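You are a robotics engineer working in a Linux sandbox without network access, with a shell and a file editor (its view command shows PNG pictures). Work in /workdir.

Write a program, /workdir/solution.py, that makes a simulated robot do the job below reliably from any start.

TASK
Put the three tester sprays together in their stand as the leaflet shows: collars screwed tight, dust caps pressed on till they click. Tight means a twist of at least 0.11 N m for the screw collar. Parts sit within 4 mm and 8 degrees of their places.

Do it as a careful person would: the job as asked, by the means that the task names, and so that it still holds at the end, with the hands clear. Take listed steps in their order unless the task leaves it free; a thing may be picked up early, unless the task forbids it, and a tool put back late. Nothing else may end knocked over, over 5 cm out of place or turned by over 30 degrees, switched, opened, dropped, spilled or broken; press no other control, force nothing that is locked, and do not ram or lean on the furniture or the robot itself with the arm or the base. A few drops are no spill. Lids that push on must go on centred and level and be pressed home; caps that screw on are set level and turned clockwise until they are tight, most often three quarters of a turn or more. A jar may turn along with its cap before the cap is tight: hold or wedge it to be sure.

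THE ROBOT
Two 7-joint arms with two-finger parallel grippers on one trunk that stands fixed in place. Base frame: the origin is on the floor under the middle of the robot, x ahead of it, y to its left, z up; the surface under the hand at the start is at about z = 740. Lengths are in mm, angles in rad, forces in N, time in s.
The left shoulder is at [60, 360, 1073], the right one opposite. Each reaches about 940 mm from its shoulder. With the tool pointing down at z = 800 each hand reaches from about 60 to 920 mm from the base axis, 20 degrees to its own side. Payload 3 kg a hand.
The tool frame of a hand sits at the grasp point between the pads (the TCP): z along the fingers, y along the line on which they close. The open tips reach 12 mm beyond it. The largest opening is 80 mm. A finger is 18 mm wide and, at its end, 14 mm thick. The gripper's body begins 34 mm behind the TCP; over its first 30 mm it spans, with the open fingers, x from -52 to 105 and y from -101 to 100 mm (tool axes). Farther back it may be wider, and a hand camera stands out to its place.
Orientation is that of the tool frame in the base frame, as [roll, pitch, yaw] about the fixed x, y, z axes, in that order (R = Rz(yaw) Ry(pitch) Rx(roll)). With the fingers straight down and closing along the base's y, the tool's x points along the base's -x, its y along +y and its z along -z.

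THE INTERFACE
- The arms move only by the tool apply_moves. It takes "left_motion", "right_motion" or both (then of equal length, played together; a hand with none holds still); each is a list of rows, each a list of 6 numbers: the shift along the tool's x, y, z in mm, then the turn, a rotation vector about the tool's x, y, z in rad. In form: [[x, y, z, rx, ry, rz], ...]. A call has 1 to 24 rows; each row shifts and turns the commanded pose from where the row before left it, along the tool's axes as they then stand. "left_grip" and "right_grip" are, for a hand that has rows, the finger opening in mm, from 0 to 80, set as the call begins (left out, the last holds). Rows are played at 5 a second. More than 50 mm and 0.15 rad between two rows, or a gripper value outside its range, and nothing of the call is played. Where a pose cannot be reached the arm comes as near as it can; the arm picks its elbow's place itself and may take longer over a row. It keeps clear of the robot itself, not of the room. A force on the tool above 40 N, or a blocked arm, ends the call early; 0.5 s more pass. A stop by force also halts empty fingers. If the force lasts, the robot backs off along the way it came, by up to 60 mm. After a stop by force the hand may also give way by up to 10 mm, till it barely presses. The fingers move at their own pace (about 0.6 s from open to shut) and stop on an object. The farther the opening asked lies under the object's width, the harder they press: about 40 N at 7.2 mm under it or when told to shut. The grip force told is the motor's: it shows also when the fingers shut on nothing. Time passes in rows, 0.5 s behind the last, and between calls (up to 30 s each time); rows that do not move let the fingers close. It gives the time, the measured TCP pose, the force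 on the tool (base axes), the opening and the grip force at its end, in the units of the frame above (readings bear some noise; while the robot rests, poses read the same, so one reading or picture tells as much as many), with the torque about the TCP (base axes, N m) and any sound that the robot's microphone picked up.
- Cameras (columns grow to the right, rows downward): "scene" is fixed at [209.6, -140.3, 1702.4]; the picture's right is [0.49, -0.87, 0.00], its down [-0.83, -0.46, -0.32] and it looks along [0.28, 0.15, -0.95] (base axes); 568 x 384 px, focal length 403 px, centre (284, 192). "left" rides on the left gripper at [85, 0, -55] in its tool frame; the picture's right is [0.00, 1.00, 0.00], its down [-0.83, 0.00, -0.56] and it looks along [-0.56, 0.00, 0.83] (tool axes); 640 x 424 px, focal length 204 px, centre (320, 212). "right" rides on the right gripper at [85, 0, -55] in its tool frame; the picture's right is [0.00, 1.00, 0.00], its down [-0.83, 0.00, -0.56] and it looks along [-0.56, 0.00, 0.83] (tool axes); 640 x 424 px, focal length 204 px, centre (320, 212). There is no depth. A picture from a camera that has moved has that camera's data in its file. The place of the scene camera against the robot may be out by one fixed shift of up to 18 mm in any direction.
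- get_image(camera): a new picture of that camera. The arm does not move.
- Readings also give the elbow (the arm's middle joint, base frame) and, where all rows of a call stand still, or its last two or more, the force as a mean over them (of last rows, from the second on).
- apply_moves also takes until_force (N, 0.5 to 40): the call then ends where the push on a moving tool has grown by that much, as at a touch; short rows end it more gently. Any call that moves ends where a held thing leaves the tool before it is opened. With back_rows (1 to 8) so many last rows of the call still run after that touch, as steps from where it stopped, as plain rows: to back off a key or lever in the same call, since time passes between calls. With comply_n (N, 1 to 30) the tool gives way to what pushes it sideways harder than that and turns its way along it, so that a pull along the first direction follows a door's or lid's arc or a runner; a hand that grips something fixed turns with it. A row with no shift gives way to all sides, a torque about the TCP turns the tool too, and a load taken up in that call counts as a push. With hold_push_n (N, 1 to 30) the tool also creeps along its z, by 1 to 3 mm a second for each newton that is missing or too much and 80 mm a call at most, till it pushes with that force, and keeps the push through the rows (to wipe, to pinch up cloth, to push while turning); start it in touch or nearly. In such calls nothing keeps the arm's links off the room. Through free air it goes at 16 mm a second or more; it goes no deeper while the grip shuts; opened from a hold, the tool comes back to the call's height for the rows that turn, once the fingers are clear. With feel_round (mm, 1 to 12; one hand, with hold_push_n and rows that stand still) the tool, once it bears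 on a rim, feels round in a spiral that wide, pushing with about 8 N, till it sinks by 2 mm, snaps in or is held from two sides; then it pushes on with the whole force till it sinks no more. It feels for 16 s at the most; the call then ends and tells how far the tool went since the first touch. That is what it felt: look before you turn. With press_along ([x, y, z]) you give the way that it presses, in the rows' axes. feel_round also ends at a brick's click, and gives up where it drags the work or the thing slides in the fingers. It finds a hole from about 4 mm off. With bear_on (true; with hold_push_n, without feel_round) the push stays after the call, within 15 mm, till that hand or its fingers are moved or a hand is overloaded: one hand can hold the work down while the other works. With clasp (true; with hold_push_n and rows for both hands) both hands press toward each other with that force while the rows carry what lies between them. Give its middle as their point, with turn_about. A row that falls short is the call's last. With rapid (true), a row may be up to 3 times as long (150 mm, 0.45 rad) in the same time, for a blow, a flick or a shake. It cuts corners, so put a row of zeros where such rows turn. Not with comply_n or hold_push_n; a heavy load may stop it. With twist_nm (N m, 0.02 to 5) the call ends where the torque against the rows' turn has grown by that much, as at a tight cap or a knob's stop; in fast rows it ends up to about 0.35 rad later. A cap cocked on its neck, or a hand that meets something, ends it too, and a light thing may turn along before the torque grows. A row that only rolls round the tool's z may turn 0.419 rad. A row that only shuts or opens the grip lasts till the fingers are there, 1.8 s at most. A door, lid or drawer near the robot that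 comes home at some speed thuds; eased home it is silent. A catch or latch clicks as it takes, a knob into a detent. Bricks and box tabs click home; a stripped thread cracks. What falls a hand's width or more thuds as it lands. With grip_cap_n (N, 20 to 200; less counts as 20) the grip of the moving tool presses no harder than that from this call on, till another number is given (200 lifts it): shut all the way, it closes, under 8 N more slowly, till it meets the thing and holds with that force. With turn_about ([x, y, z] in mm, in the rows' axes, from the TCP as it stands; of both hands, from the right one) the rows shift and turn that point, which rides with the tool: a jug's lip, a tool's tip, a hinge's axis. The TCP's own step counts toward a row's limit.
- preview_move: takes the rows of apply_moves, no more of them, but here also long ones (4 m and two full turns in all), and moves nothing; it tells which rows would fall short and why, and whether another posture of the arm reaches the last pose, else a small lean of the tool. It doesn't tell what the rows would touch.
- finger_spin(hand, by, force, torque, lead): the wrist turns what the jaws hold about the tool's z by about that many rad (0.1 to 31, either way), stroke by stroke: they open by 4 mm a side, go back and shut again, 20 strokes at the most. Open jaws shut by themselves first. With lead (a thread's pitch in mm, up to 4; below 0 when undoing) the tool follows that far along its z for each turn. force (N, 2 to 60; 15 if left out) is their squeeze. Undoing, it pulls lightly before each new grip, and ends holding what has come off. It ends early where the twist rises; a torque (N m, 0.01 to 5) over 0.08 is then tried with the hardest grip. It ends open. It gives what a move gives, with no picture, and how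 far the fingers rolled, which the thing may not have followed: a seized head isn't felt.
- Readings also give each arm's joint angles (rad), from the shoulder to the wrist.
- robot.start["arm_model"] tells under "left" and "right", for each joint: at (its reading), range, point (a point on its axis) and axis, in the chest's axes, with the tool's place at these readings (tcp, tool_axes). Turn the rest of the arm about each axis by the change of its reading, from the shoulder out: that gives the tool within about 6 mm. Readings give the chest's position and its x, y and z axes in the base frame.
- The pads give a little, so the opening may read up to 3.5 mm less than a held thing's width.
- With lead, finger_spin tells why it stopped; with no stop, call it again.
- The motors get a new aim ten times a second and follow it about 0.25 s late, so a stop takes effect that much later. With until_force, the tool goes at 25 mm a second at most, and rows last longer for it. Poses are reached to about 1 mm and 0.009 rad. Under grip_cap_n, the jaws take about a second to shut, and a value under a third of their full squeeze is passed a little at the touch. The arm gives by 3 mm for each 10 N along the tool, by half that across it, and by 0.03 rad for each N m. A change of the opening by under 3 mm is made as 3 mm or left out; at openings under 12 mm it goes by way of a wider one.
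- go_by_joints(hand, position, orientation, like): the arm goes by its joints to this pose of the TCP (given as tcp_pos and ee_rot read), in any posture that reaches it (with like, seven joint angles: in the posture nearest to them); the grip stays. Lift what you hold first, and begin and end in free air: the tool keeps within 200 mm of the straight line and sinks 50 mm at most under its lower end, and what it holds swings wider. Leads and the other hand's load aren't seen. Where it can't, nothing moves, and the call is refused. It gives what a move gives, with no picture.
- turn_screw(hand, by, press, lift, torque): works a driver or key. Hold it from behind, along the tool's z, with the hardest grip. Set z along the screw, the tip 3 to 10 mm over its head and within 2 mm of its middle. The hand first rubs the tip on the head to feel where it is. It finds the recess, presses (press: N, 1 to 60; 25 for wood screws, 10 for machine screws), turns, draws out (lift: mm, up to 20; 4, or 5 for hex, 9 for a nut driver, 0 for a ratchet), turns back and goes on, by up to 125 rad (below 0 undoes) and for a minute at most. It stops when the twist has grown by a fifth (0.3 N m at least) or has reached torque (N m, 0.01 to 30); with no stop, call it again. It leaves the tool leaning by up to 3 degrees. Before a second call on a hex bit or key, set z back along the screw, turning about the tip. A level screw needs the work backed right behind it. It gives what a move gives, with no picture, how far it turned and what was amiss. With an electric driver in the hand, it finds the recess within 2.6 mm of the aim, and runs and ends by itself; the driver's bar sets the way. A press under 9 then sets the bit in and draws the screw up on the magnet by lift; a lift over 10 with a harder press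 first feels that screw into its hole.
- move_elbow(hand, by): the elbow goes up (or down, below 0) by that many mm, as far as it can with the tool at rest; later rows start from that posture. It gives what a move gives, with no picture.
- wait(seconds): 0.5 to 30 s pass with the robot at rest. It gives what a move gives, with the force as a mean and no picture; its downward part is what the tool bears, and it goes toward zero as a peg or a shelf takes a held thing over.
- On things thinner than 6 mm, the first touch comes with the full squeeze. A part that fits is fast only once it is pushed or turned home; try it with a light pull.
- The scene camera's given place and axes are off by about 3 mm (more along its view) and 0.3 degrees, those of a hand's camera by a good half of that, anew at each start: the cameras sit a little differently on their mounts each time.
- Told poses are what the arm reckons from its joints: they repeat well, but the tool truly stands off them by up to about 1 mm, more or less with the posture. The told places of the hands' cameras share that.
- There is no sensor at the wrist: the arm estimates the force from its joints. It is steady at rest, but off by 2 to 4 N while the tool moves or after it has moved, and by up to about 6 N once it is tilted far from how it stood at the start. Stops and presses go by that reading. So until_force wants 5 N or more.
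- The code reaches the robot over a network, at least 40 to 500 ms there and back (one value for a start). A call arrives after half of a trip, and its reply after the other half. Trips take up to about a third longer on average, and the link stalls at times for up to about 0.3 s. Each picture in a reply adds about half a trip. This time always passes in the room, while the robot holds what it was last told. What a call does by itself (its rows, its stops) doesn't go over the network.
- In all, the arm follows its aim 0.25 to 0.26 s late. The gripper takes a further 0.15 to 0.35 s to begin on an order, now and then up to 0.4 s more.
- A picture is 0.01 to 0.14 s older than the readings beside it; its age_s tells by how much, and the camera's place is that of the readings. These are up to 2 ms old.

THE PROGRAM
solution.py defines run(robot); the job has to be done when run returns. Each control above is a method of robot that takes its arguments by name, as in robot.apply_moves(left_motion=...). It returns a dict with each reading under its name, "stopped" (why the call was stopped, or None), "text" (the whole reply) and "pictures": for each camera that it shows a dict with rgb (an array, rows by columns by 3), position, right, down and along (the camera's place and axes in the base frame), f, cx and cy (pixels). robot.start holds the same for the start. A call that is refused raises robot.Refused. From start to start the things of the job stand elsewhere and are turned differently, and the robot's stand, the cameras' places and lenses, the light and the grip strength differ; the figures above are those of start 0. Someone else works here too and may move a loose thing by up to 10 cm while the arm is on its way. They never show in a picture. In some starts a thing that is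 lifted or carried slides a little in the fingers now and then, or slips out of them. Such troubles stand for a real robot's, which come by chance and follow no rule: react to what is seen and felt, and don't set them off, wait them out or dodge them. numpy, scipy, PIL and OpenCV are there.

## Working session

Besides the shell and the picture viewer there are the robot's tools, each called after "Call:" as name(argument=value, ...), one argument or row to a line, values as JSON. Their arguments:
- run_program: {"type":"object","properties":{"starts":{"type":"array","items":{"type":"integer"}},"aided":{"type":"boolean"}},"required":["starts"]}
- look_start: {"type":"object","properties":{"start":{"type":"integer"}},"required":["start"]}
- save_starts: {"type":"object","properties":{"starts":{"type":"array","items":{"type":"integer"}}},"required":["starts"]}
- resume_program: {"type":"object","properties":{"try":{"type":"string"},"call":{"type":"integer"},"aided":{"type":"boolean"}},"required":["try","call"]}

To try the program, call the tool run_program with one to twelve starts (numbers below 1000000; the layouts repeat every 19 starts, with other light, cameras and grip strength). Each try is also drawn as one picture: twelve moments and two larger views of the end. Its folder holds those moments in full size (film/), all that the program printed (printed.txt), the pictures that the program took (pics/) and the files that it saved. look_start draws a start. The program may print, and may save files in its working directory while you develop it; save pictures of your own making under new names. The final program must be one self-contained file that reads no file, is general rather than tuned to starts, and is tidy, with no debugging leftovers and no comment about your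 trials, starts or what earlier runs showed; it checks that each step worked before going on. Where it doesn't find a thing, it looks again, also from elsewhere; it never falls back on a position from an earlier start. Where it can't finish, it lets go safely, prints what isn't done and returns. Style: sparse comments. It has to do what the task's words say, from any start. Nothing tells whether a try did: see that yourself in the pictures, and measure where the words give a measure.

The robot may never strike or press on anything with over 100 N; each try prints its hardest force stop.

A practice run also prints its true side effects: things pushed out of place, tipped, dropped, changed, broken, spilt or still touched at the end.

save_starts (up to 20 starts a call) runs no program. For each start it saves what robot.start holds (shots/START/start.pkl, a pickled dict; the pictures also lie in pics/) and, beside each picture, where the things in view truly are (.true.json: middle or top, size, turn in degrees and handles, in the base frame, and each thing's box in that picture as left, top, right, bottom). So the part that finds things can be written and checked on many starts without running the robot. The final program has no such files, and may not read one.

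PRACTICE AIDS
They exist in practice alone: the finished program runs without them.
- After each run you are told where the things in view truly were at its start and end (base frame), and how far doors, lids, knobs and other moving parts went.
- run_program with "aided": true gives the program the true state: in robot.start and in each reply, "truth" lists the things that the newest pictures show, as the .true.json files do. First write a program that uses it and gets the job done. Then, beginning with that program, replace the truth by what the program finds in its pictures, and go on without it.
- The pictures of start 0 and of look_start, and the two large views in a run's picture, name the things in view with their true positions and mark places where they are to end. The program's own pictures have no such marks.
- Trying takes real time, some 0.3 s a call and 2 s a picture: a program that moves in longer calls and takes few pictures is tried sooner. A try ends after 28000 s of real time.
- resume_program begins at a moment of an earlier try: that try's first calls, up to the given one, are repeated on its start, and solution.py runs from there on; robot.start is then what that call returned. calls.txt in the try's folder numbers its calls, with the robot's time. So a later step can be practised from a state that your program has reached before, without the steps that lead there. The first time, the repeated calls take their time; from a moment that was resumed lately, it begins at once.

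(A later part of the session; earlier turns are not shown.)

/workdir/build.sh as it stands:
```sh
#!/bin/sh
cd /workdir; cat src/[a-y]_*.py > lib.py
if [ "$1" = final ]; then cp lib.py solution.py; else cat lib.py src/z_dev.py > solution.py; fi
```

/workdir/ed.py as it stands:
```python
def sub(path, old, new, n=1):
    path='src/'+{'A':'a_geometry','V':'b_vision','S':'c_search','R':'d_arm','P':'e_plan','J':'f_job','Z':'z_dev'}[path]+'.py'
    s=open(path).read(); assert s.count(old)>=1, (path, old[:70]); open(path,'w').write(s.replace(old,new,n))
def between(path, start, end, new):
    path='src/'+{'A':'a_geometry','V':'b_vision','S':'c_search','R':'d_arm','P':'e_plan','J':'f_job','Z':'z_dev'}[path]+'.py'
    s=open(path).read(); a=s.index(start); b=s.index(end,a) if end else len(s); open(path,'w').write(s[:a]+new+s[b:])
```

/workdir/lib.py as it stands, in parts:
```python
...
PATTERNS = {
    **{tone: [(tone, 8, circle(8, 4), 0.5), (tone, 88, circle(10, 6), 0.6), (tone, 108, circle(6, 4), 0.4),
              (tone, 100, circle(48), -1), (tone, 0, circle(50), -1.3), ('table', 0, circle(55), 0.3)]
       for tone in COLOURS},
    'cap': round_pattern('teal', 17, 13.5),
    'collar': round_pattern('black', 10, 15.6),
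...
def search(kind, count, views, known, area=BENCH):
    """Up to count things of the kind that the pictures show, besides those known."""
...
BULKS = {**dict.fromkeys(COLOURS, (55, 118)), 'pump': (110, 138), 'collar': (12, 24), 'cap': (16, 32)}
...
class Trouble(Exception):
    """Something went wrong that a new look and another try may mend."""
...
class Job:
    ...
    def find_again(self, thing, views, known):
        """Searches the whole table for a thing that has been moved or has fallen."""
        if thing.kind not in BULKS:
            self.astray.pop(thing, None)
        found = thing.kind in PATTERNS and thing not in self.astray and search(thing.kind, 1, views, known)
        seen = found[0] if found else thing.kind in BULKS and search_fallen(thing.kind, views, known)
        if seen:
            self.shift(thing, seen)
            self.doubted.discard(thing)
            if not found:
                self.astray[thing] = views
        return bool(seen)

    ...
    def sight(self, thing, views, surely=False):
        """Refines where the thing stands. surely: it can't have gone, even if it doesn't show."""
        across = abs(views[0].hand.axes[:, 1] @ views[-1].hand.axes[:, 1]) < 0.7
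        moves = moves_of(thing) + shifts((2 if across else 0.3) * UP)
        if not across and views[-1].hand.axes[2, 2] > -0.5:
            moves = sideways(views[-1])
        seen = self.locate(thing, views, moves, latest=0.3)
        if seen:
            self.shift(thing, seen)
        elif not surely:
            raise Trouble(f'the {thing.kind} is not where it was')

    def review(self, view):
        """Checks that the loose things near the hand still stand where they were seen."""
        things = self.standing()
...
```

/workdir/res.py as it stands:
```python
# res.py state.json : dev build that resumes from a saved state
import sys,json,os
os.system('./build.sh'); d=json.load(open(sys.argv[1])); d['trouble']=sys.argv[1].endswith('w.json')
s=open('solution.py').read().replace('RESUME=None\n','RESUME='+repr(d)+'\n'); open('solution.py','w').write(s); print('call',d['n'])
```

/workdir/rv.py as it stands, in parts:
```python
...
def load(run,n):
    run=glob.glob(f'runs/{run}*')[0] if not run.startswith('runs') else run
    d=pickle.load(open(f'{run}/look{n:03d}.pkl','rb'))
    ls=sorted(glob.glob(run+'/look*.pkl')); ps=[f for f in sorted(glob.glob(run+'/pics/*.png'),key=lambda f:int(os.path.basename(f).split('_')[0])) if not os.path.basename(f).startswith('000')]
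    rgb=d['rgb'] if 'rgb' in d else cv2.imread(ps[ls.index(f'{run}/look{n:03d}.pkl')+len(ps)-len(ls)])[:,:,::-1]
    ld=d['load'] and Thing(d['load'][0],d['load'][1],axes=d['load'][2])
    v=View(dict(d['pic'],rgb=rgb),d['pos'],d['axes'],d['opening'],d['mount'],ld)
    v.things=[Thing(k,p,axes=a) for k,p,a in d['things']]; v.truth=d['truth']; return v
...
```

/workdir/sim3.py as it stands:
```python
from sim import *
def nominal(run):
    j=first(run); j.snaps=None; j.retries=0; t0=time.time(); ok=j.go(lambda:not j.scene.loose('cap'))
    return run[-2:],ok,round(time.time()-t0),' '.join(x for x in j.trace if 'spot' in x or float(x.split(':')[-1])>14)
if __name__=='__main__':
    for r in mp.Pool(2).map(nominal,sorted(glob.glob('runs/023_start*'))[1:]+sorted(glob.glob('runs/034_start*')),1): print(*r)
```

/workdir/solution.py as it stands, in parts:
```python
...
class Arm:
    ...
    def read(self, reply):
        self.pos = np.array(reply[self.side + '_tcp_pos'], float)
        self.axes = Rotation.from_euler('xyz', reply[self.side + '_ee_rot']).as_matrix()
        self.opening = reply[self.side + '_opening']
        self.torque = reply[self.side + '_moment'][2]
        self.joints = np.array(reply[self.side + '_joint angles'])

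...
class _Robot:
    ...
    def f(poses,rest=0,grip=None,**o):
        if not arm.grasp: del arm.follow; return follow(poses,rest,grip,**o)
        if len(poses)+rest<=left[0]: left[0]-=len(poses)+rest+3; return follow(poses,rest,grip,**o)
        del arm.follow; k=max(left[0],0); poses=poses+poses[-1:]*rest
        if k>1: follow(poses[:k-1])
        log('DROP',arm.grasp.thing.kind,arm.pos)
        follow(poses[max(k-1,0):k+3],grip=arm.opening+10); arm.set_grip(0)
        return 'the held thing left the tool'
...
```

```bash
cd /workdir && export OMP_NUM_THREADS=1 && PYTHONPATH=. python3 - <<'E'
from ed import *
sub('J','''        if thing.kind not in BULKS:
            self.astray.pop(thing, None)
        found = thing.kind in PATTERNS and thing not in self.astray and search(thing.kind, 1, views, known)
''','''        if thing.kind not in BULKS:
            self.astray.pop(thing, None)
        upright = thing.kind in PATTERNS and thing not in self.astray and not (thing.fallen and thing.kind in BULKS)
        found = upright and search(thing.kind, 1, views, known)
''')
sub('J','''        elif not surely:
            raise Trouble(f'the {thing.kind} is not where it was')
''','''        elif not surely:
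            if self.retries and thing.kind in BULKS and not thing.base:
                self.astray[thing] = []
            raise Trouble(f'the {thing.kind} is not where it was')
''')
E
pgrep -f sim3.py | wc -l; wc -l sim3_057.txt sim3_047.txt; cp lib.py lib_before.py; python3 res.py state113w.json; awk 'length>120' src/[a-y]_*.py
```

```text
0
  19 sim3_057.txt
  19 sim3_047.txt
  38 total
call 261
```

Call:
resume_program(
  try="054_start113",
  call=261,
  aided=true,
)

```text
start 113: the program ran to its end; ended at 1064 s after 257 calls; force stops 0; side effects: none; picture: runs/058_start113/film.png
truly, at the start (base frame, mm): tester stand middle [628.0, -12.0, 758.0], turned -88.0 degrees; purple spray bottle middle [496.0, -229.0, 799.0], turned -103.0 degrees; mist pump middle [564.0, 183.0, 823.0], turned -92.0 degrees; green spray bottle middle [681.0, -198.0, 799.0], turned -93.0 degrees; mist pump middle [612.0, 181.0, 823.0], turned -92.0 degrees; orange spray bottle middle [429.0, -160.0, 799.0], turned -81.0 degrees; mist pump middle [660.0, 179.0, 823.0], turned -92.0 degrees; tester sign middle [520.0, 32.0, 767.0], turned -89.0 degrees; screw collar middle [475.0, 224.0, 752.0], turned -106.0 degrees; dust cap middle [421.0, 204.0, 756.0], turned -123.0 degrees; screw collar middle [459.0, -77.0, 752.0], turned -154.0 degrees; dust cap middle [461.0, 100.0, 756.0], turned -113.0 degrees; screw collar middle [419.0, 5.0, 752.0], turned -66.0 degrees; dust cap middle [396.0, 86.0, 756.0], turned 117.0 degrees; pump holder middle [612.0, 181.0, 801.0], turned -92.0 degrees; laundry bar carton middle [459.0, 315.0, 749.0], turned -90.0 degrees
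truly, at the end (base frame, mm): tester stand middle [629.0, -12.0, 758.0], turned -87.0 degrees; purple spray bottle middle [637.0, 66.0, 809.0], turned -88.0 degrees; green spray bottle middle [641.0, -12.0, 809.0], turned -86.0 degrees; orange spray bottle middle [645.0, -89.0, 809.0], turned -88.0 degrees; tester sign middle [602.0, -14.0, 767.0], turned -87.0 degrees; screw collar middle [645.0, -89.0, 869.0], turned -142.0 degrees; dust cap middle [637.0, 66.0, 889.0], turned 137.0 degrees; screw collar middle [641.0, -12.0, 869.0], turned 171.0 degrees; dust cap middle [645.0, -89.0, 889.0], turned -111.0 degrees; screw collar middle [637.0, 66.0, 869.0], turned -69.0 degrees; dust cap middle [641.0, -12.0, 889.0], turned 71.0 degrees; green mailer front wall middle [425.0, 595.0, 741.0], turned to 0.0 degrees (shut 90.0, open 0.0); green mailer left front ear middle [426.0, 698.0, 741.0], turned to -0.0 degrees (shut 90.0, open 0.0); green mailer middle [510.0, 595.0, 741.0], turned -90.0 degrees; green mailer right outer wall middle [510.0, 481.0, 741.0], turned to -0.0 degrees (shut 90.0, open 0.0); green mailer left outer wall middle [510.0, 709.0, 741.0], turned to -0.0 degrees (shut 90.0, open 0.0)
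truly, parts that move: green mailer front wall turns from 90 (shut) to 0 (open) degrees: 0 at the start, 0 to 0 on the way, 0 at the end; green mailer right front ear turns from 90 (shut) to 0 (open) degrees: -0 at the start, -0 to -0 on the way, -0 at the end; green mailer left front ear turns from 90 (shut) to 0 (open) degrees: -0 at the start, -0 to -0 on the way, -0 at the end; green mailer right outer wall turns from 90 (shut) to 0 (open) degrees: -0 at the start, -0 to -0 on the way, -0 at the end; green mailer left outer wall turns from 90 (shut) to 0 (open) degrees: -0 at the start, -0 to -0 on the way, -0 at the end
Trouble: resumed.
Trouble: the cap is not where it was.
Trouble: the right arm was stopped: stopped in row 2 (right hand): the held thing left the tool; the commanded pose is now the measured one.
All parts are in place.
```

```bash
cd /workdir; diff <(cut -d' ' -f1,2,4- sim3_047.txt) <(cut -d' ' -f1,2,4- sim3_057.txt) | cut -c1-250; echo ---; diff <(cut -d' ' -f1,2,4- sim3_054.txt) <(cut -d' ' -f1,2,4- sim3_057.txt) | cut -c1-250; grep -E "PICK|FALLEN|TROUBLE|PRESS|PUSH|END|SURVEY" runs/058_start113/log.txt | cut -c1-135 | tail -40
```

```text
---
#264 560s SURVEY  real 4
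#277 579s   FALLEN cap 6 [512.8 173.3 772.0] tilt 180 TRUE[-0.8 1.7 0.0] dyaw -83.0 tilt 180
#282 602s   FALLEN cap 8 [512.3 173.9 772.0] tilt 180 TRUE[-0.3 1.1 0.0] dyaw -83.0 tilt 180
#282 602s PICK pump holder left cost 2 at [613. 179. 740.] yaw -3 pitch 0 to [693. 239. 740.] spot real 98
#298 655s PICK cap left cost 50 at [512. 174. 772.] yaw -40 pitch 20 to [420.   0. 740.] spot real 168
#315 701s   FALLEN cap 2 [413.4 -22.6 752.6] tilt 91 TRUE[1.0 1.6 0.7] dyaw 6.0 tilt 90
#315 701s PICK cap left cost 3 at [413. -23. 753.] yaw -111 pitch -10 to [434.  -5. 753.] spot real 236
#331 738s   FALLEN cap 2 [434.0 -5.0 752.3] tilt 90 TRUE[0.9 1.2 0.6] dyaw -21.3 tilt 90
#331 738s PICK cap left cost 14 at [434.  -5. 752.] yaw -21 pitch 20 to [420.   0. 740.] spot real 280
#348 775s   FALLEN cap 2 [415.8 -11.1 740.0] tilt 0 TRUE[0.2 1.1 0.0] dyaw -42.3 tilt 0
#348 775s PICK pump holder left cost 2 at [692. 240. 740.] yaw -3 pitch 0 to [613. 179. 740.] spot real 331
#364 799s PICK cap left cost 0 at [396.  85. 740.] yaw -40 pitch 0 to [637.  65. 874.] seat real 369
#366 804s TROUBLE in pick the cap is not where it was
#369 810s SURVEY  real 378
#382 830s PICK cap right cost 0 at [416. -11. 740.] yaw 44 pitch 0 to [637.  65. 874.] seat real 406
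#398 863s PRESS  real 452
#402 869s PICK cap right cost 1 at [447. 154. 740.] yaw 60 pitch 0 to [640. -12. 874.] seat real 465
#420 901s PRESS  real 516
#424 907s PICK cap right cost 1 at [461.  99. 740.] yaw 20 pitch 0 to [644. -89. 874.] seat real 526
#446 944s PRESS  real 589
#450 950s PUSH_SIGN  real 600
#457 962s PICK sign right cost 14 at [510.  32. 750.] yaw -89 pitch -72 to [601. -13. 750.] seat real 615
#464 974s TROUBLE in pick the right arm was stopped: stopped in row 2 (right hand): the held thing left the tool; the commanded pose is
#467 980s SURVEY  real 636
#480 1002s PICK sign right cost 16 at [509.  30. 750.] yaw -89 pitch -72 to [600. -14. 750.] seat real 666
#518 1064s END real 757
```

```bash
cd /workdir && ./build.sh final && cp solution.py bak/solution059.py && cp -r src bak/src059 && python3 -c "import ast;ast.parse(open('solution.py').read())" && grep -cE "DEV|pickle|open\(|truth" solution.py; python3 -m pyflakes solution.py 2>&1 | head; awk 'length>120' solution.py | wc -l
```

```text
0
python3.13: No module named pyflakes
0
```

Call:
run_program(
  starts=[114,115,116,117,118,119,120,121,122,123],
)

```text
start 114: the program ran to its end; ended at 685 s after 367 calls; force stops 0; side effects: none; picture: runs/059_start114/film.png
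truly, at the start (base frame, mm): tester stand middle [631.0, 16.0, 758.0], turned 87.0 degrees; purple spray bottle middle [341.0, -138.0, 799.0], turned 78.0 degrees; mist pump middle [553.0, 234.0, 823.0], turned -91.0 degrees; green spray bottle middle [376.0, -37.0, 799.0], turned -89.0 degrees; mist pump middle [601.0, 233.0, 823.0], turned -91.0 degrees; orange spray bottle middle [466.0, -210.0, 799.0], turned 98.0 degrees; mist pump middle [649.0, 231.0, 823.0], turned -91.0 degrees; tester sign middle [446.0, 23.0, 767.0], turned -96.0 degrees; screw collar middle [373.0, 123.0, 752.0], turned -48.0 degrees; dust cap middle [506.0, -23.0, 756.0], turned 160.0 degrees; screw collar middle [364.0, 218.0, 752.0], turned 85.0 degrees; dust cap middle [531.0, -132.0, 756.0], turned 21.0 degrees; screw collar middle [471.0, -107.0, 752.0], turned -121.0 degrees; dust cap middle [510.0, 79.0, 756.0], turned 140.0 degrees; pump holder middle [601.0, 233.0, 801.0], turned -91.0 degrees; cistern blocks carton middle [549.0, 315.0, 749.0], turned -90.0 degrees
truly, at the end (base frame, mm): tester stand middle [629.0, 16.0, 758.0], turned 86.0 degrees; purple spray bottle middle [612.0, -60.0, 809.0], turned 85.0 degrees; green spray bottle middle [617.0, 17.0, 809.0], turned -93.0 degrees; orange spray bottle middle [622.0, 94.0, 809.0], turned 85.0 degrees; tester sign middle [657.0, 14.0, 767.0], turned -94.0 degrees; screw collar middle [612.0, -60.0, 869.0], turned -72.0 degrees; dust cap middle [612.0, -60.0, 889.0], turned 155.0 degrees; screw collar middle [617.0, 17.0, 869.0], turned 54.0 degrees; dust cap middle [622.0, 94.0, 889.0], turned 8.0 degrees; screw collar middle [622.0, 94.0, 869.0], turned -131.0 degrees; dust cap middle [617.0, 17.0, 889.0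], turned 130.0 degrees; green mailer front wall middle [375.0, 595.0, 741.0], turned to 0.0 degrees (shut 90.0, open 0.0); green mailer right front ear middle [376.0, 492.0, 741.0], turned to -0.0 degrees (shut 90.0, open 0.0); green mailer left front ear middle [376.0, 698.0, 741.0], turned to -0.0 degrees (shut 90.0, open 0.0); green mailer middle [459.0, 595.0, 741.0], turned -90.0 degrees; green mailer right outer wall middle [459.0, 482.0, 741.0], turned to -0.0 degrees (shut 90.0, open 0.0)
truly, parts that move: green mailer front wall turns from 90 (shut) to 0 (open) degrees: 0 at the start, 0 to 0 on the way, 0 at the end; green mailer right front ear turns from 90 (shut) to 0 (open) degrees: -0 at the start, -0 to -0 on the way, -0 at the end; green mailer left front ear turns from 90 (shut) to 0 (open) degrees: -0 at the start, -0 to -0 on the way, -0 at the end; green mailer right outer wall turns from 90 (shut) to 0 (open) degrees: -0 at the start, -0 to -0 on the way, -0 at the end
All parts are in place.

start 115: the program ran to its end; ended at 729 s after 397 calls; force stops 0; side effects: none; picture: runs/059_start115/film.png
truly, at the start (base frame, mm): tester stand middle [717.0, -25.0, 758.0], turned -94.0 degrees; purple spray bottle middle [836.0, -93.0, 799.0], turned -75.0 degrees; mist pump middle [682.0, 160.0, 823.0], turned -100.0 degrees; green spray bottle middle [572.0, -198.0, 799.0], turned 100.0 degrees; mist pump middle [729.0, 152.0, 823.0], turned -100.0 degrees; orange spray bottle middle [540.0, -20.0, 799.0], turned -94.0 degrees; mist pump middle [777.0, 143.0, 823.0], turned -100.0 degrees; tester sign middle [606.0, -21.0, 767.0], turned -100.0 degrees; screw collar middle [482.0, -61.0, 752.0], turned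 -28.0 degrees; dust cap middle [513.0, -178.0, 756.0], turned 93.0 degrees; screw collar middle [638.0, -207.0, 752.0], turned 179.0 degrees; dust cap middle [753.0, -273.0, 756.0], turned -93.0 degrees; screw collar middle [493.0, 198.0, 752.0], turned -16.0 degrees; dust cap middle [517.0, 100.0, 756.0], turned 98.0 degrees; laundry bar carton middle [559.0, 265.0, 749.0], turned -90.0 degrees; green mailer right inner wall middle [609.0, 364.0, 741.0], turned to 0.0 degrees (shut 90.0, open 0.0)
truly, at the end (base frame, mm): tester stand middle [717.0, -25.0, 758.0], turned -94.0 degrees; purple spray bottle middle [735.0, 51.0, 809.0], turned -95.0 degrees; green spray bottle middle [730.0, -26.0, 809.0], turned 84.0 degrees; mist pump middle [730.0, -26.0, 829.0], turned -87.0 degrees; orange spray bottle middle [725.0, -104.0, 809.0], turned -96.0 degrees; mist pump middle [724.0, -104.0, 829.0], turned -96.0 degrees; tester sign middle [690.0, -24.0, 767.0], turned -94.0 degrees; screw collar middle [725.0, -104.0, 869.0], turned -33.0 degrees; dust cap middle [730.0, -26.0, 889.0], turned 94.0 degrees; screw collar middle [730.0, -26.0, 869.0], turned 175.0 degrees; dust cap middle [725.0, -104.0, 889.0], turned -87.0 degrees; screw collar middle [735.0, 51.0, 869.0], turned -62.0 degrees; dust cap middle [735.0, 51.0, 889.0], turned 104.0 degrees; green mailer front wall middle [525.0, 545.0, 741.0], turned to 0.0 degrees (shut 90.0, open 0.0); green mailer left front ear middle [526.0, 648.0, 741.0], turned to -0.0 degrees (shut 90.0, open 0.0); green mailer right front ear middle [526.0, 442.0, 741.0], turned to -0.0 degrees (shut 90.0, open 0.0)
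truly, parts that move: green mailer right inner wall turns from 90 (shut) to 0 (open) degrees: 0 at the start, 0 to 0 on the way, 0 at the end; green mailer front wall turns from 90 (shut) to 0 (open) degrees: 0 at the start, 0 to 0 on the way, 0 at the end; green mailer left front ear turns from 90 (shut) to 0 (open) degrees: -0 at the start, -0 to -0 on the way, -0 at the end; green mailer right front ear turns from 90 (shut) to 0 (open) degrees: -0 at the start, -0 to -0 on the way, -0 at the end
All parts are in place.

start 116: the program ran to its end; ended at 851 s after 405 calls; force stops 0; side effects: none; picture: runs/059_start116/film.png
truly, at the start (base frame, mm): tester stand middle [655.0, -72.0, 758.0], turned -92.0 degrees; purple spray bottle middle [731.0, -237.0, 799.0], turned -109.0 degrees; mist pump middle [672.0, 103.0, 823.0], turned -91.0 degrees; green spray bottle middle [758.0, 23.0, 799.0], turned 175.0 degrees; mist pump middle [720.0, 102.0, 823.0], turned -91.0 degrees; orange spray bottle middle [440.0, -182.0, 799.0], turned -79.0 degrees; mist pump middle [768.0, 101.0, 823.0], turned -91.0 degrees; tester sign middle [522.0, -18.0, 767.0], turned -92.0 degrees; screw collar middle [584.0, 174.0, 752.0], turned -54.0 degrees; dust cap middle [546.0, -240.0, 756.0], turned 117.0 degrees; screw collar middle [460.0, 53.0, 752.0], turned -29.0 degrees; dust cap middle [769.0, -154.0, 756.0], turned -42.0 degrees; screw collar middle [767.0, 174.0, 752.0], turned 116.0 degrees; dust cap middle [482.0, -255.0, 756.0], turned -153.0 degrees; laundry bar carton middle [509.0, 265.0, 749.0], turned -90.0 degrees; cistern blocks carton middle [649.0, 265.0, 749.0], turned -90.0 degrees
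truly, at the end (base frame, mm): tester stand middle [657.0, -72.0, 758.0], turned -91.0 degrees; purple spray bottle middle [671.0, 5.0, 809.0], turned -94.0 degrees; mist pump middle [669.0, -72.0, 829.0], turned -96.0 degrees; green spray bottle middle [669.0, -72.0, 809.0], turned 87.0 degrees; mist pump middle [671.0, 5.0, 829.0], turned -96.0 degrees; orange spray bottle middle [667.0, -150.0, 809.0], turned -93.0 degrees; mist pump middle [667.0, -151.0, 829.0], turned -94.0 degrees; tester sign middle [629.0, -72.0, 767.0], turned -91.0 degrees; screw collar middle [671.0, 5.0, 869.0], turned -99.0 degrees; dust cap middle [669.0, -72.0, 889.0], turned 132.0 degrees; screw collar middle [669.0, -72.0, 869.0], turned -43.0 degrees; dust cap middle [668.0, -150.0, 890.0], turned -53.0 degrees; screw collar middle [667.0, -150.0, 869.0], turned -178.0 degrees; dust cap middle [671.0, 5.0, 889.0], turned -140.0 degrees; green mailer middle [560.0, 545.0, 741.0], turned -90.0 degrees; green mailer right outer wall middle [560.0, 431.0, 741.0], turned to -0.0 degrees (shut 90.0, open 0.0)
truly, parts that move: green mailer front wall turns from 90 (shut) to 0 (open) degrees: 0 at the start, 0 to 0 on the way, 0 at the end; green mailer left front ear turns from 90 (shut) to 0 (open) degrees: -0 at the start, -0 to -0 on the way, -0 at the end; green mailer right front ear turns from 90 (shut) to 0 (open) degrees: -0 at the start, -0 to -0 on the way, -0 at the end; green mailer right outer wall turns from 90 (shut) to 0 (open) degrees: -0 at the start, -0 to -0 on the way, -0 at the end
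All parts are in place.

start 117: the program ran to its end; ended at 774 s after 387 calls; force stops 0; side effects: none; picture: runs/059_start117/film.png
truly, at the start (base frame, mm): tester stand middle [702.0, 2.0, 758.0], turned -93.0 degrees; purple spray bottle middle [655.0, -160.0, 799.0], turned 27.0 degrees; mist pump middle [695.0, 193.0, 823.0], turned -75.0 degrees; green spray bottle middle [765.0, -160.0, 799.0], turned 164.0 degrees; mist pump middle [742.0, 205.0, 823.0], turned -75.0 degrees; orange spray bottle middle [804.0, 30.0, 799.0], turned -99.0 degrees; mist pump middle [788.0, 217.0, 823.0], turned -75.0 degrees; tester sign middle [571.0, -36.0, 767.0], turned -112.0 degrees; screw collar middle [507.0, 224.0, 752.0], turned 91.0 degrees; dust cap middle [496.0, -175.0, 756.0], turned -49.0 degrees; screw collar middle [473.0, -84.0, 752.0], turned 171.0 degrees; dust cap middle [554.0, 208.0, 756.0], turned 14.0 degrees; screw collar middle [574.0, 121.0, 752.0], turned -92.0 degrees; dust cap middle [588.0, -217.0, 756.0], turned 80.0 degrees; pump holder middle [742.0, 205.0, 801.0], turned -75.0 degrees; laundry bar carton middle [559.0, 315.0, 749.0], turned -90.0 degrees
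truly, at the end (base frame, mm): tester stand middle [703.0, 2.0, 758.0], turned -93.0 degrees; purple spray bottle middle [720.0, 79.0, 809.0], turned 86.0 degrees; green spray bottle middle [716.0, 1.0, 809.0], turned -95.0 degrees; orange spray bottle middle [713.0, -76.0, 809.0], turned -93.0 degrees; mist pump middle [712.0, -76.0, 829.0], turned -89.0 degrees; tester sign middle [676.0, 3.0, 767.0], turned -93.0 degrees; screw collar middle [716.0, 1.0, 869.0], turned 55.0 degrees; dust cap middle [716.0, 1.0, 889.0], turned -22.0 degrees; screw collar middle [713.0, -76.0, 869.0], turned 175.0 degrees; dust cap middle [720.0, 79.0, 889.0], turned 13.0 degrees; screw collar middle [720.0, 79.0, 869.0], turned -121.0 degrees; dust cap middle [713.0, -76.0, 889.0], turned 85.0 degrees; green mailer front wall middle [525.0, 595.0, 741.0], turned to 0.0 degrees (shut 90.0, open 0.0); green mailer right front ear middle [526.0, 492.0, 741.0], turned to -0.0 degrees (shut 90.0, open 0.0); green mailer left front ear middle [526.0, 698.0, 741.0], turned to -0.0 degrees (shut 90.0, open 0.0); green mailer middle [610.0, 595.0, 741.0], turned -90.0 degrees
truly, parts that move: green mailer front wall turns from 90 (shut) to 0 (open) degrees: 0 at the start, 0 to 0 on the way, 0 at the end; green mailer right front ear turns from 90 (shut) to 0 (open) degrees: -0 at the start, -0 to -0 on the way, -0 at the end; green mailer left front ear turns from 90 (shut) to 0 (open) degrees: -0 at the start, -0 to -0 on the way, -0 at the end
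All parts are in place.

start 118: the program ran to its end; ended at 688 s after 365 calls; force stops 0; side effects: none; picture: runs/059_start118/film.png
truly, at the start (base frame, mm): tester stand middle [682.0, -91.0, 758.0], turned -105.0 degrees; purple spray bottle middle [441.0, -273.0, 799.0], turned -49.0 degrees; mist pump middle [629.0, 189.0, 823.0], turned -93.0 degrees; green spray bottle middle [750.0, -293.0, 799.0], turned -131.0 degrees; mist pump middle [677.0, 187.0, 823.0], turned -93.0 degrees; orange spray bottle middle [512.0, -240.0, 799.0], turned 71.0 degrees; mist pump middle [725.0, 185.0, 823.0], turned -93.0 degrees; tester sign middle [536.0, -34.0, 767.0], turned -113.0 degrees; screw collar middle [463.0, 155.0, 752.0], turned -146.0 degrees; dust cap middle [582.0, -256.0, 756.0], turned -147.0 degrees; screw collar middle [589.0, 102.0, 752.0], turned 63.0 degrees; dust cap middle [638.0, -257.0, 756.0], turned -23.0 degrees; screw collar middle [423.0, 22.0, 752.0], turned 155.0 degrees; dust cap middle [447.0, -124.0, 756.0], turned -42.0 degrees; pump holder middle [677.0, 187.0, 801.0], turned -93.0 degrees; laundry bar carton middle [509.0, 265.0, 749.0], turned -90.0 degrees
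truly, at the end (base frame, mm): tester stand middle [682.0, -91.0, 758.0], turned -105.0 degrees; purple spray bottle middle [714.0, -18.0, 809.0], turned 74.0 degrees; green spray bottle middle [695.0, -94.0, 809.0], turned -106.0 degrees; mist pump middle [695.0, -94.0, 829.0], turned -116.0 degrees; orange spray bottle middle [675.0, -169.0, 809.0], turned 74.0 degrees; mist pump middle [674.0, -169.0, 829.0], turned -107.0 degrees; tester sign middle [656.0, -85.0, 767.0], turned -105.0 degrees; screw collar middle [714.0, -18.0, 869.0], turned -177.0 degrees; dust cap middle [695.0, -94.0, 889.0], turned -139.0 degrees; screw collar middle [695.0, -94.0, 869.0], turned 33.0 degrees; dust cap middle [675.0, -169.0, 889.0], turned -43.0 degrees; screw collar middle [675.0, -169.0, 869.0], turned 153.0 degrees; dust cap middle [714.0, -18.0, 889.0], turned -47.0 degrees; green mailer front wall middle [475.0, 545.0, 741.0], turned to 0.0 degrees (shut 90.0, open 0.0); green mailer right front ear middle [476.0, 442.0, 741.0], turned to -0.0 degrees (shut 90.0, open 0.0); green mailer middle [559.0, 545.0, 741.0], turned -90.0 degrees
truly, parts that move: green mailer front wall turns from 90 (shut) to 0 (open) degrees: 0 at the start, 0 to 0 on the way, 0 at the end; green mailer left front ear turns from 90 (shut) to 0 (open) degrees: -0 at the start, -0 to -0 on the way, -0 at the end; green mailer right front ear turns from 90 (shut) to 0 (open) degrees: -0 at the start, -0 to -0 on the way, -0 at the end
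Trouble: the cap is not where it was.
All parts are in place.

start 119: the program ran to its end; ended at 777 s after 386 calls; force stops 0; side effects: none; picture: runs/059_start119/film.png
truly, at the start (base frame, mm): tester stand middle [554.0, -8.0, 758.0], turned -84.0 degrees; purple spray bottle middle [554.0, -224.0, 799.0], turned 30.0 degrees; mist pump middle [555.0, 213.0, 823.0], turned -83.0 degrees; green spray bottle middle [685.0, -35.0, 799.0], turned 93.0 degrees; mist pump middle [602.0, 219.0, 823.0], turned -83.0 degrees; orange spray bottle middle [673.0, 60.0, 799.0], turned 90.0 degrees; mist pump middle [650.0, 224.0, 823.0], turned -83.0 degrees; tester sign middle [442.0, 38.0, 767.0], turned -78.0 degrees; screw collar middle [419.0, 163.0, 752.0], turned -63.0 degrees; dust cap middle [642.0, 127.0, 756.0], turned 2.0 degrees; screw collar middle [357.0, 186.0, 752.0], turned 167.0 degrees; dust cap middle [646.0, -162.0, 756.0], turned 106.0 degrees; screw collar middle [421.0, -164.0, 752.0], turned 141.0 degrees; dust cap middle [345.0, -27.0, 756.0], turned 8.0 degrees; pump holder middle [602.0, 219.0, 801.0], turned -83.0 degrees; cistern blocks carton middle [549.0, 315.0, 749.0], turned -90.0 degrees
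truly, at the end (base frame, mm): tester stand middle [556.0, -8.0, 758.0], turned -83.0 degrees; purple spray bottle middle [559.0, 71.0, 809.0], turned 96.0 degrees; green spray bottle middle [568.0, -6.0, 809.0], turned 97.0 degrees; orange spray bottle middle [577.0, -85.0, 809.0], turned 96.0 degrees; tester sign middle [529.0, -12.0, 767.0], turned -83.0 degrees; screw collar middle [577.0, -85.0, 869.0], turned -31.0 degrees; dust cap middle [577.0, -85.0, 889.0], turned -10.0 degrees; screw collar middle [559.0, 71.0, 869.0], turned 131.0 degrees; dust cap middle [568.0, -6.0, 889.0], turned 83.0 degrees; screw collar middle [568.0, -6.0, 869.0], turned 144.0 degrees; dust cap middle [559.0, 71.0, 889.0], turned 20.0 degrees; green mailer front wall middle [375.0, 595.0, 741.0], turned to 0.0 degrees (shut 90.0, open 0.0); green mailer right front ear middle [376.0, 492.0, 741.0], turned to -0.0 degrees (shut 90.0, open 0.0); green mailer middle [459.0, 595.0, 741.0], turned -90.0 degrees; green mailer right outer wall middle [459.0, 482.0, 741.0], turned to -0.0 degrees (shut 90.0, open 0.0); green mailer left outer wall middle [459.0, 709.0, 741.0], turned to -0.0 degrees (shut 90.0, open 0.0)
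truly, parts that move: green mailer front wall turns from 90 (shut) to 0 (open) degrees: 0 at the start, 0 to 0 on the way, 0 at the end; green mailer right front ear turns from 90 (shut) to 0 (open) degrees: -0 at the start, -0 to -0 on the way, -0 at the end; green mailer right inner wall turns from 90 (shut) to 0 (open) degrees: 0 at the start, 0 to 0 on the way, 0 at the end; green mailer right outer wall turns from 90 (shut) to 0 (open) degrees: -0 at the start, -0 to -0 on the way, -0 at the end; green mailer left outer wall turns from 90 (shut) to 0 (open) degrees: -0 at the start, -0 to -0 on the way, -0 at the end
All parts are in place.

start 120: the program ran to its end; ended at 764 s after 399 calls; force stops 0; side effects: none; picture: runs/059_start120/film.png
truly, at the start (base frame, mm): tester stand middle [602.0, 125.0, 758.0], turned -88.0 degrees; purple spray bottle middle [408.0, 38.0, 799.0], turned 51.0 degrees; mist pump middle [510.0, 316.0, 823.0], turned -93.0 degrees; green spray bottle middle [642.0, -64.0, 799.0], turned -157.0 degrees; mist pump middle [558.0, 313.0, 823.0], turned -93.0 degrees; orange spray bottle middle [472.0, -36.0, 799.0], turned 150.0 degrees; mist pump middle [606.0, 311.0, 823.0], turned -93.0 degrees; tester sign middle [481.0, 107.0, 767.0], turned -89.0 degrees; screw collar middle [783.0, 314.0, 752.0], turned 20.0 degrees; dust cap middle [425.0, 293.0, 756.0], turned 150.0 degrees; screw collar middle [420.0, -102.0, 752.0], turned 35.0 degrees; dust cap middle [409.0, 211.0, 756.0], turned 131.0 degrees; screw collar middle [511.0, -120.0, 752.0], turned 38.0 degrees; dust cap middle [731.0, 154.0, 756.0], turned 162.0 degrees; pump holder middle [558.0, 313.0, 801.0], turned -93.0 degrees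; cistern blocks carton middle [599.0, 415.0, 749.0], turned -90.0 degrees
truly, at the end (base frame, mm): tester stand middle [603.0, 125.0, 758.0], turned -87.0 degrees; purple spray bottle middle [612.0, 204.0, 809.0], turned 91.0 degrees; green spray bottle middle [616.0, 125.0, 809.0], turned -89.0 degrees; orange spray bottle middle [619.0, 47.0, 809.0], turned 92.0 degrees; tester sign middle [576.0, 124.0, 767.0], turned -88.0 degrees; screw collar middle [619.0, 47.0, 869.0], turned 63.0 degrees; dust cap middle [619.0, 47.0, 889.0], turned 79.0 degrees; screw collar middle [616.0, 125.0, 869.0], turned 42.0 degrees; dust cap middle [616.0, 125.0, 889.0], turned 125.0 degrees; screw collar middle [612.0, 204.0, 869.0], turned 14.0 degrees; dust cap middle [612.0, 204.0, 889.0], turned 154.0 degrees; green mailer right front ear middle [426.0, 592.0, 741.0], turned to -0.0 degrees (shut 90.0, open 0.0); green mailer front wall middle [425.0, 695.0, 741.0], turned to 0.0 degrees (shut 90.0, open 0.0); green mailer right outer wall middle [509.0, 582.0, 741.0], turned to -0.0 degrees (shut 90.0, open 0.0); green mailer right wall top middle [509.0, 548.0, 741.0], turned to 0.0 degrees (shut 90.0, open 0.0); green mailer right inner wall middle [509.0, 514.0, 741.0], turned to 0.0 degrees (shut 90.0, open 0.0)
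truly, parts that move: green mailer right front ear turns from 90 (shut) to 0 (open) degrees: -0 at the start, -0 to -0 on the way, -0 at the end; green mailer front wall turns from 90 (shut) to 0 (open) degrees: 0 at the start, 0 to 0 on the way, 0 at the end; green mailer right outer wall turns from 90 (shut) to 0 (open) degrees: -0 at the start, -0 to -0 on the way, -0 at the end; green mailer right wall top turns from 90 (shut) to 0 (open) degrees: 0 at the start, 0 to 0 on the way, 0 at the end; green mailer right inner wall turns from 90 (shut) to 0 (open) degrees: 0 at the start, 0 to 0 on the way, 0 at the end
Trouble: the left arm was stopped: stopped in row 2 (left hand): the held thing left the tool; the commanded pose is now the measured one.
All parts are in place.

start 121: the program ran to its end; ended at 844 s after 426 calls; force stops 0; side effects: none; picture: runs/059_start121/film.png
truly, at the start (base frame, mm): tester stand middle [669.0, 115.0, 758.0], turned -88.0 degrees; purple spray bottle middle [553.0, -92.0, 799.0], turned -74.0 degrees; mist pump middle [624.0, 290.0, 823.0], turned -88.0 degrees; green spray bottle middle [855.0, -108.0, 799.0], turned 44.0 degrees; mist pump middle [672.0, 292.0, 823.0], turned -88.0 degrees; orange spray bottle middle [697.0, -68.0, 799.0], turned 40.0 degrees; mist pump middle [720.0, 293.0, 823.0], turned -88.0 degrees; tester sign middle [555.0, 111.0, 767.0], turned -96.0 degrees; screw collar middle [560.0, 284.0, 752.0], turned 87.0 degrees; dust cap middle [508.0, 292.0, 756.0], turned 179.0 degrees; screw collar middle [448.0, 73.0, 752.0], turned 3.0 degrees; dust cap middle [470.0, -18.0, 756.0], turned 6.0 degrees; screw collar middle [787.0, 153.0, 752.0], turned 176.0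 degrees; dust cap middle [454.0, -121.0, 756.0], turned -127.0 degrees; pump holder middle [672.0, 292.0, 801.0], turned -88.0 degrees; laundry bar carton middle [509.0, 415.0, 749.0], turned -90.0 degrees
truly, at the end (base frame, mm): tester stand middle [670.0, 115.0, 758.0], turned -87.0 degrees; purple spray bottle middle [679.0, 193.0, 809.0], turned 92.0 degrees; green spray bottle middle [683.0, 115.0, 809.0], turned 92.0 degrees; orange spray bottle middle [687.0, 38.0, 809.0], turned 95.0 degrees; tester sign middle [643.0, 113.0, 767.0], turned -87.0 degrees; screw collar middle [683.0, 115.0, 869.0], turned -3.0 degrees; dust cap middle [679.0, 193.0, 889.0], turned 172.0 degrees; screw collar middle [687.0, 38.0, 869.0], turned -13.0 degrees; dust cap middle [687.0, 38.0, 889.0], turned 11.0 degrees; screw collar middle [679.0, 193.0, 869.0], turned 142.0 degrees; dust cap middle [683.0, 115.0, 889.0], turned -104.0 degrees; green mailer right front ear middle [476.0, 592.0, 741.0], turned to -0.0 degrees (shut 90.0, open 0.0); green mailer right outer wall middle [560.0, 581.0, 741.0], turned to -0.0 degrees (shut 90.0, open 0.0); laundry bar carton middle [509.0, 415.0, 749.0], turned -90.0 degrees; green mailer right wall top middle [560.0, 547.0, 741.0], turned to 0.0 degrees (shut 90.0, open 0.0); green mailer right inner wall middle [560.0, 514.0, 741.0], turned to 0.0 degrees (shut 90.0, open 0.0)
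truly, parts that move: green mailer right front ear turns from 90 (shut) to 0 (open) degrees: -0 at the start, -0 to -0 on the way, -0 at the end; green mailer front wall turns from 90 (shut) to 0 (open) degrees: 0 at the start, 0 to 0 on the way, 0 at the end; green mailer right outer wall turns from 90 (shut) to 0 (open) degrees: -0 at the start, -0 to -0 on the way, -0 at the end; green mailer right inner wall turns from 90 (shut) to 0 (open) degrees: 0 at the start, 0 to 0 on the way, 0 at the end; green mailer right wall top turns from 90 (shut) to 0 (open) degrees: 0 at the start, 0 to 0 on the way, 0 at the end
Trouble: the collar is not where it was.
Trouble: the left arm was stopped: stopped in row 5 (left hand): the held thing left the tool; the commanded pose is now the measured one.
All parts are in place.

start 122: the program ran to its end; ended at 788 s after 342 calls; force stops 0; side effects: none; picture: runs/059_start122/film.png
truly, at the start (base frame, mm): tester stand middle [662.0, -88.0, 758.0], turned -90.0 degrees; purple spray bottle middle [648.0, -250.0, 799.0], turned -13.0 degrees; mist pump middle [655.0, 99.0, 823.0], turned -87.0 degrees; green spray bottle middle [727.0, -263.0, 799.0], turned -140.0 degrees; mist pump middle [703.0, 101.0, 823.0], turned -87.0 degrees; orange spray bottle middle [494.0, -272.0, 799.0], turned -108.0 degrees; mist pump middle [751.0, 104.0, 823.0], turned -87.0 degrees; tester sign middle [548.0, -70.0, 767.0], turned -114.0 degrees; screw collar middle [478.0, 117.0, 752.0], turned -161.0 degrees; dust cap middle [466.0, -129.0, 756.0], turned 131.0 degrees; screw collar middle [563.0, -218.0, 752.0], turned 22.0 degrees; dust cap middle [804.0, -292.0, 756.0], turned 11.0 degrees;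 screw collar middle [562.0, 142.0, 752.0], turned 30.0 degrees; dust cap middle [436.0, -197.0, 756.0], turned -90.0 degrees; laundry bar carton middle [509.0, 215.0, 749.0], turned -90.0 degrees; cistern blocks carton middle [649.0, 215.0, 749.0], turned -90.0 degrees
truly, at the end (base frame, mm): tester stand middle [663.0, -88.0, 758.0], turned -89.0 degrees; purple spray bottle middle [675.0, -9.0, 809.0], turned 89.0 degrees; mist pump middle [676.0, -9.0, 829.0], turned -90.0 degrees; green spray bottle middle [675.0, -87.0, 809.0], turned -91.0 degrees; mist pump middle [675.0, -87.0, 829.0], turned -93.0 degrees; orange spray bottle middle [676.0, -166.0, 809.0], turned -91.0 degrees; mist pump middle [676.0, -166.0, 829.0], turned -90.0 degrees; tester sign middle [636.0, -88.0, 767.0], turned -89.0 degrees; screw collar middle [675.0, -9.0, 869.0], turned 172.0 degrees; dust cap middle [675.0, -9.0, 889.0], turned 132.0 degrees; screw collar middle [676.0, -166.0, 869.0], turned 41.0 degrees; dust cap middle [676.0, -166.0, 889.0], turned 71.0 degrees; screw collar middle [675.0, -87.0, 869.0], turned -1.0 degrees; dust cap middle [675.0, -87.0, 889.0], turned -89.0 degrees; green mailer left front ear middle [476.0, 598.0, 741.0], turned to -0.0 degrees (shut 90.0, open 0.0); green mailer front wall middle [475.0, 495.0, 741.0], turned to 0.0 degrees (shut 90.0, open 0.0)
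truly, parts that move: green mailer left front ear turns from 90 (shut) to 0 (open) degrees: -0 at the start, -0 to -0 on the way, -0 at the end; green mailer front wall turns from 90 (shut) to 0 (open) degrees: 0 at the start, 0 to 0 on the way, 0 at the end; green mailer right inner wall turns from 90 (shut) to 0 (open) degrees: 0 at the start, 0 to 0 on the way, 0 at the end; green mailer right front ear turns from 90 (shut) to 0 (open) degrees: -0 at the start, -0 to -0 on the way, -0 at the end; green mailer right outer wall turns from 90 (shut) to 0 (open) degrees: -0 at the start, -0 to -0 on the way, -0 at the end
All parts are in place.

start 123: the program ran to its end; ended at 797 s after 380 calls; force stops 0; side effects: none; picture: runs/059_start123/film.png
truly, at the start (base frame, mm): tester stand middle [699.0, 9.0, 758.0], turned -92.0 degrees; purple spray bottle middle [569.0, 98.0, 799.0], turned 26.0 degrees; mist pump middle [727.0, 174.0, 823.0], turned -89.0 degrees; green spray bottle middle [823.0, -1.0, 799.0], turned 116.0 degrees; mist pump middle [775.0, 175.0, 823.0], turned -89.0 degrees; orange spray bottle middle [791.0, -175.0, 799.0], turned 133.0 degrees; mist pump middle [823.0, 176.0, 823.0], turned -89.0 degrees; tester sign middle [576.0, -45.0, 767.0], turned -108.0 degrees; screw collar middle [808.0, 99.0, 752.0], turned 132.0 degrees; dust cap middle [546.0, 228.0, 756.0], turned 20.0 degrees; screw collar middle [647.0, 236.0, 752.0], turned 109.0 degrees; dust cap middle [555.0, -217.0, 756.0], turned 146.0 degrees; screw collar middle [800.0, 252.0, 752.0], turned 98.0 degrees; dust cap middle [481.0, -72.0, 756.0], turned -48.0 degrees; laundry bar carton middle [559.0, 315.0, 749.0], turned -90.0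 degrees; green mailer right inner wall middle [609.0, 414.0, 741.0], turned to 0.0 degrees (shut 90.0, open 0.0)
truly, at the end (base frame, mm): tester stand middle [699.0, 9.0, 758.0], turned -91.0 degrees; purple spray bottle middle [713.0, 86.0, 809.0], turned 87.0 degrees; green spray bottle middle [712.0, 9.0, 809.0], turned 87.0 degrees; orange spray bottle middle [709.0, -69.0, 809.0], turned -92.0 degrees; mist pump middle [710.0, -69.0, 829.0], turned -96.0 degrees; tester sign middle [672.0, 9.0, 767.0], turned -91.0 degrees; screw collar middle [712.0, 9.0, 869.0], turned 40.0 degrees; dust cap middle [713.0, 86.0, 889.0], turned 13.0 degrees; screw collar middle [713.0, 86.0, 869.0], turned 57.0 degrees; dust cap middle [709.0, -69.0, 889.0], turned 150.0 degrees; screw collar middle [709.0, -69.0, 869.0], turned 129.0 degrees; dust cap middle [712.0, 9.0, 889.0], turned -39.0 degrees; green mailer front wall middle [525.0, 595.0, 741.0], turned to 0.0 degrees (shut 90.0, open 0.0); green mailer right front ear middle [526.0, 492.0, 741.0], turned to -0.0 degrees (shut 90.0, open 0.0); green mailer left front ear middle [526.0, 698.0, 741.0], turned to -0.0 degrees (shut 90.0, open 0.0); green mailer middle [609.0, 595.0, 741.0], turned -90.0 degrees
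truly, parts that move: green mailer right inner wall turns from 90 (shut) to 0 (open) degrees: 0 at the start, 0 to 0 on the way, 0 at the end; green mailer front wall turns from 90 (shut) to 0 (open) degrees: 0 at the start, 0 to 0 on the way, 0 at the end; green mailer right front ear turns from 90 (shut) to 0 (open) degrees: -0 at the start, -0 to -0 on the way, -0 at the end; green mailer left front ear turns from 90 (shut) to 0 (open) degrees: -0 at the start, -0 to -0 on the way, -0 at the end
All parts are in place.
```

```bash
cd /workdir && python3 - <<'E'
from PIL import Image, ImageDraw
import glob
print(Image.open('runs/059_start120/film.png').size)
im=Image.new('RGB',(5*380,2*300))
for k,s in enumerate(range(114,124)):
    fs=sorted([f for f in glob.glob(f'runs/059_start{s}/pics/*.png')],key=lambda f:int(f.split('/')[-1].split('_')[0]))
    a=Image.open(fs[-1]).convert('RGB').crop((160,40,480,293)).resize((380,300)); ImageDraw.Draw(a).text((4,4),str(s),fill='red'); im.paste(a,(k%5*380,k//5*300))
im.save('v/end059.png')
import json,numpy as np
for s in (120,121):
    fs=sorted([f for f in glob.glob(f'runs/059_start{s}/pics/*.png') if 'scene' not in f],key=lambda f:int(f.split('/')[-1].split('_')[0]))
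    P=[np.array(json.load(open(f[:-4]+'.json'))['position']) for f in fs]
    idx=[i for i in range(9,len(fs)) if abs(P[i][2]-1100)<3 and abs(P[i][0]-315)<4 and abs(P[i-1][2]-1100)>3]
    print(s,[fs[i].split('/')[-1] for i in idx])
    m=Image.new('RGB',(4*480,len(idx)*318))
    for r,i in enumerate(idx):
        for c,k in enumerate((i-2,i-1,i,i+1)):
            a=Image.open(fs[k]).convert('RGB').resize((480,318)); ImageDraw.Draw(a).text((4,4),f'{s} '+fs[k].split('/')[-1],fill='red'); m.paste(a,(c*480,r*318))
    m.save(f'v/slip{s}.png')
a,b=Image.open('v/slip120.png'),Image.open('v/slip121.png'); m=Image.new('RGB',(a.width,a.height+b.height)); m.paste(a,(0,0)); m.paste(b,(0,a.height)); m.save('v/slips059.png')
E
cmp solution.py bak/solution059.py && cmp solution.py runs/059_start114/solution.py && echo same-as-tested; head -22 solution.py; grep -n "#" solution.py | cut -c1-140 | grep -v -- "-----"; grep -n "print(" solution.py | cut -c1-140
```

```text
(1280, 1000)
120 ['036_left.png']
121 ['029_left.png', '153_left.png']
same-as-tested
"""Puts three tester sprays together in their stand: bottles, pumps, collars, caps, then the sign."""
import collections
import functools
import itertools
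import math
import re

import cv2
import numpy as np
from scipy import ndimage
from scipy.optimize import least_squares
from scipy.spatial import ConvexHull, cKDTree
from scipy.spatial.transform import Rotation

TABLE = 740.0
UP = np.array([0.0, 0.0, 1.0])


# ---------------------------------------------------------------- shapes

def spin(yaw):
    c, s = math.cos(yaw), math.sin(yaw)
327:# Outline points that match, their share of those that should, that share in the last picture alone,
328:# and a measure that ranks matches by both their extent and their closeness.
436:# Where each kind shows which colour: (colour, height over the table, places, weight).
524:# The parts that can fall any way up: the height of the middle of their bulk, and their length.
539:            # The label counts too.
699:        # The poses in which the hand has failed to take a fallen thing since its last success.
898:        # A wrist that is nearly straight may stick out to any side.
926:# How one kind of part is handled. Heights are over its foot. stroke: how far over its seat its foot starts;
927:# play: how far off the seat's height it may come to rest; slack: how far off centre it still goes in.
941:# The heights at which a part that lies in a tight place can be taken.
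943:# Costs of plans: an easy one, and what it adds to lay a cap or collar on its side.
956:        # The fingertips rest on the pump's head and body, with the flange's rim between them.
1051:        # Where the holders stood before the robot moved them.
1328:# Two rounds of places to look from, for the left hand: x, y, yaw.
1339:        # Things that may have fallen, each with the pictures that show it since.
1342:    # -- getting about
1406:    # -- looking
1430:        # A thing that merely doesn't show now is looked for again when its turn comes.
1593:    # -- handling
1640:        # To a hand that holds its load from the side, too little of the stand may show to go by.
1724:            # It may have swung in the fingers by now, or be the wrong way up.
1779:                # The torque reading strays, so it counts only once the thread can have run out.
1782:                    # The bottle has wedged in its pocket: turn it straight again.
1863:    # -- what comes next
1946:        # A stop by force halts fingers that have just lost their load, so that they seem to hold it still.
1951:                # The fingers have caught it by its neck.
1972:                # A load held from the side would swing too wide on the way round the table.
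820:            print(f'The {self.side} arm keeps its posture: {refusal}')
1981:                print(f'Trouble: {trouble}.')
2004:                    print(f'Trouble: {trouble}.')
2005:        print('Not done: ' + ', '.join(self.undone()) if self.undone() else 'All parts are in place.')
```

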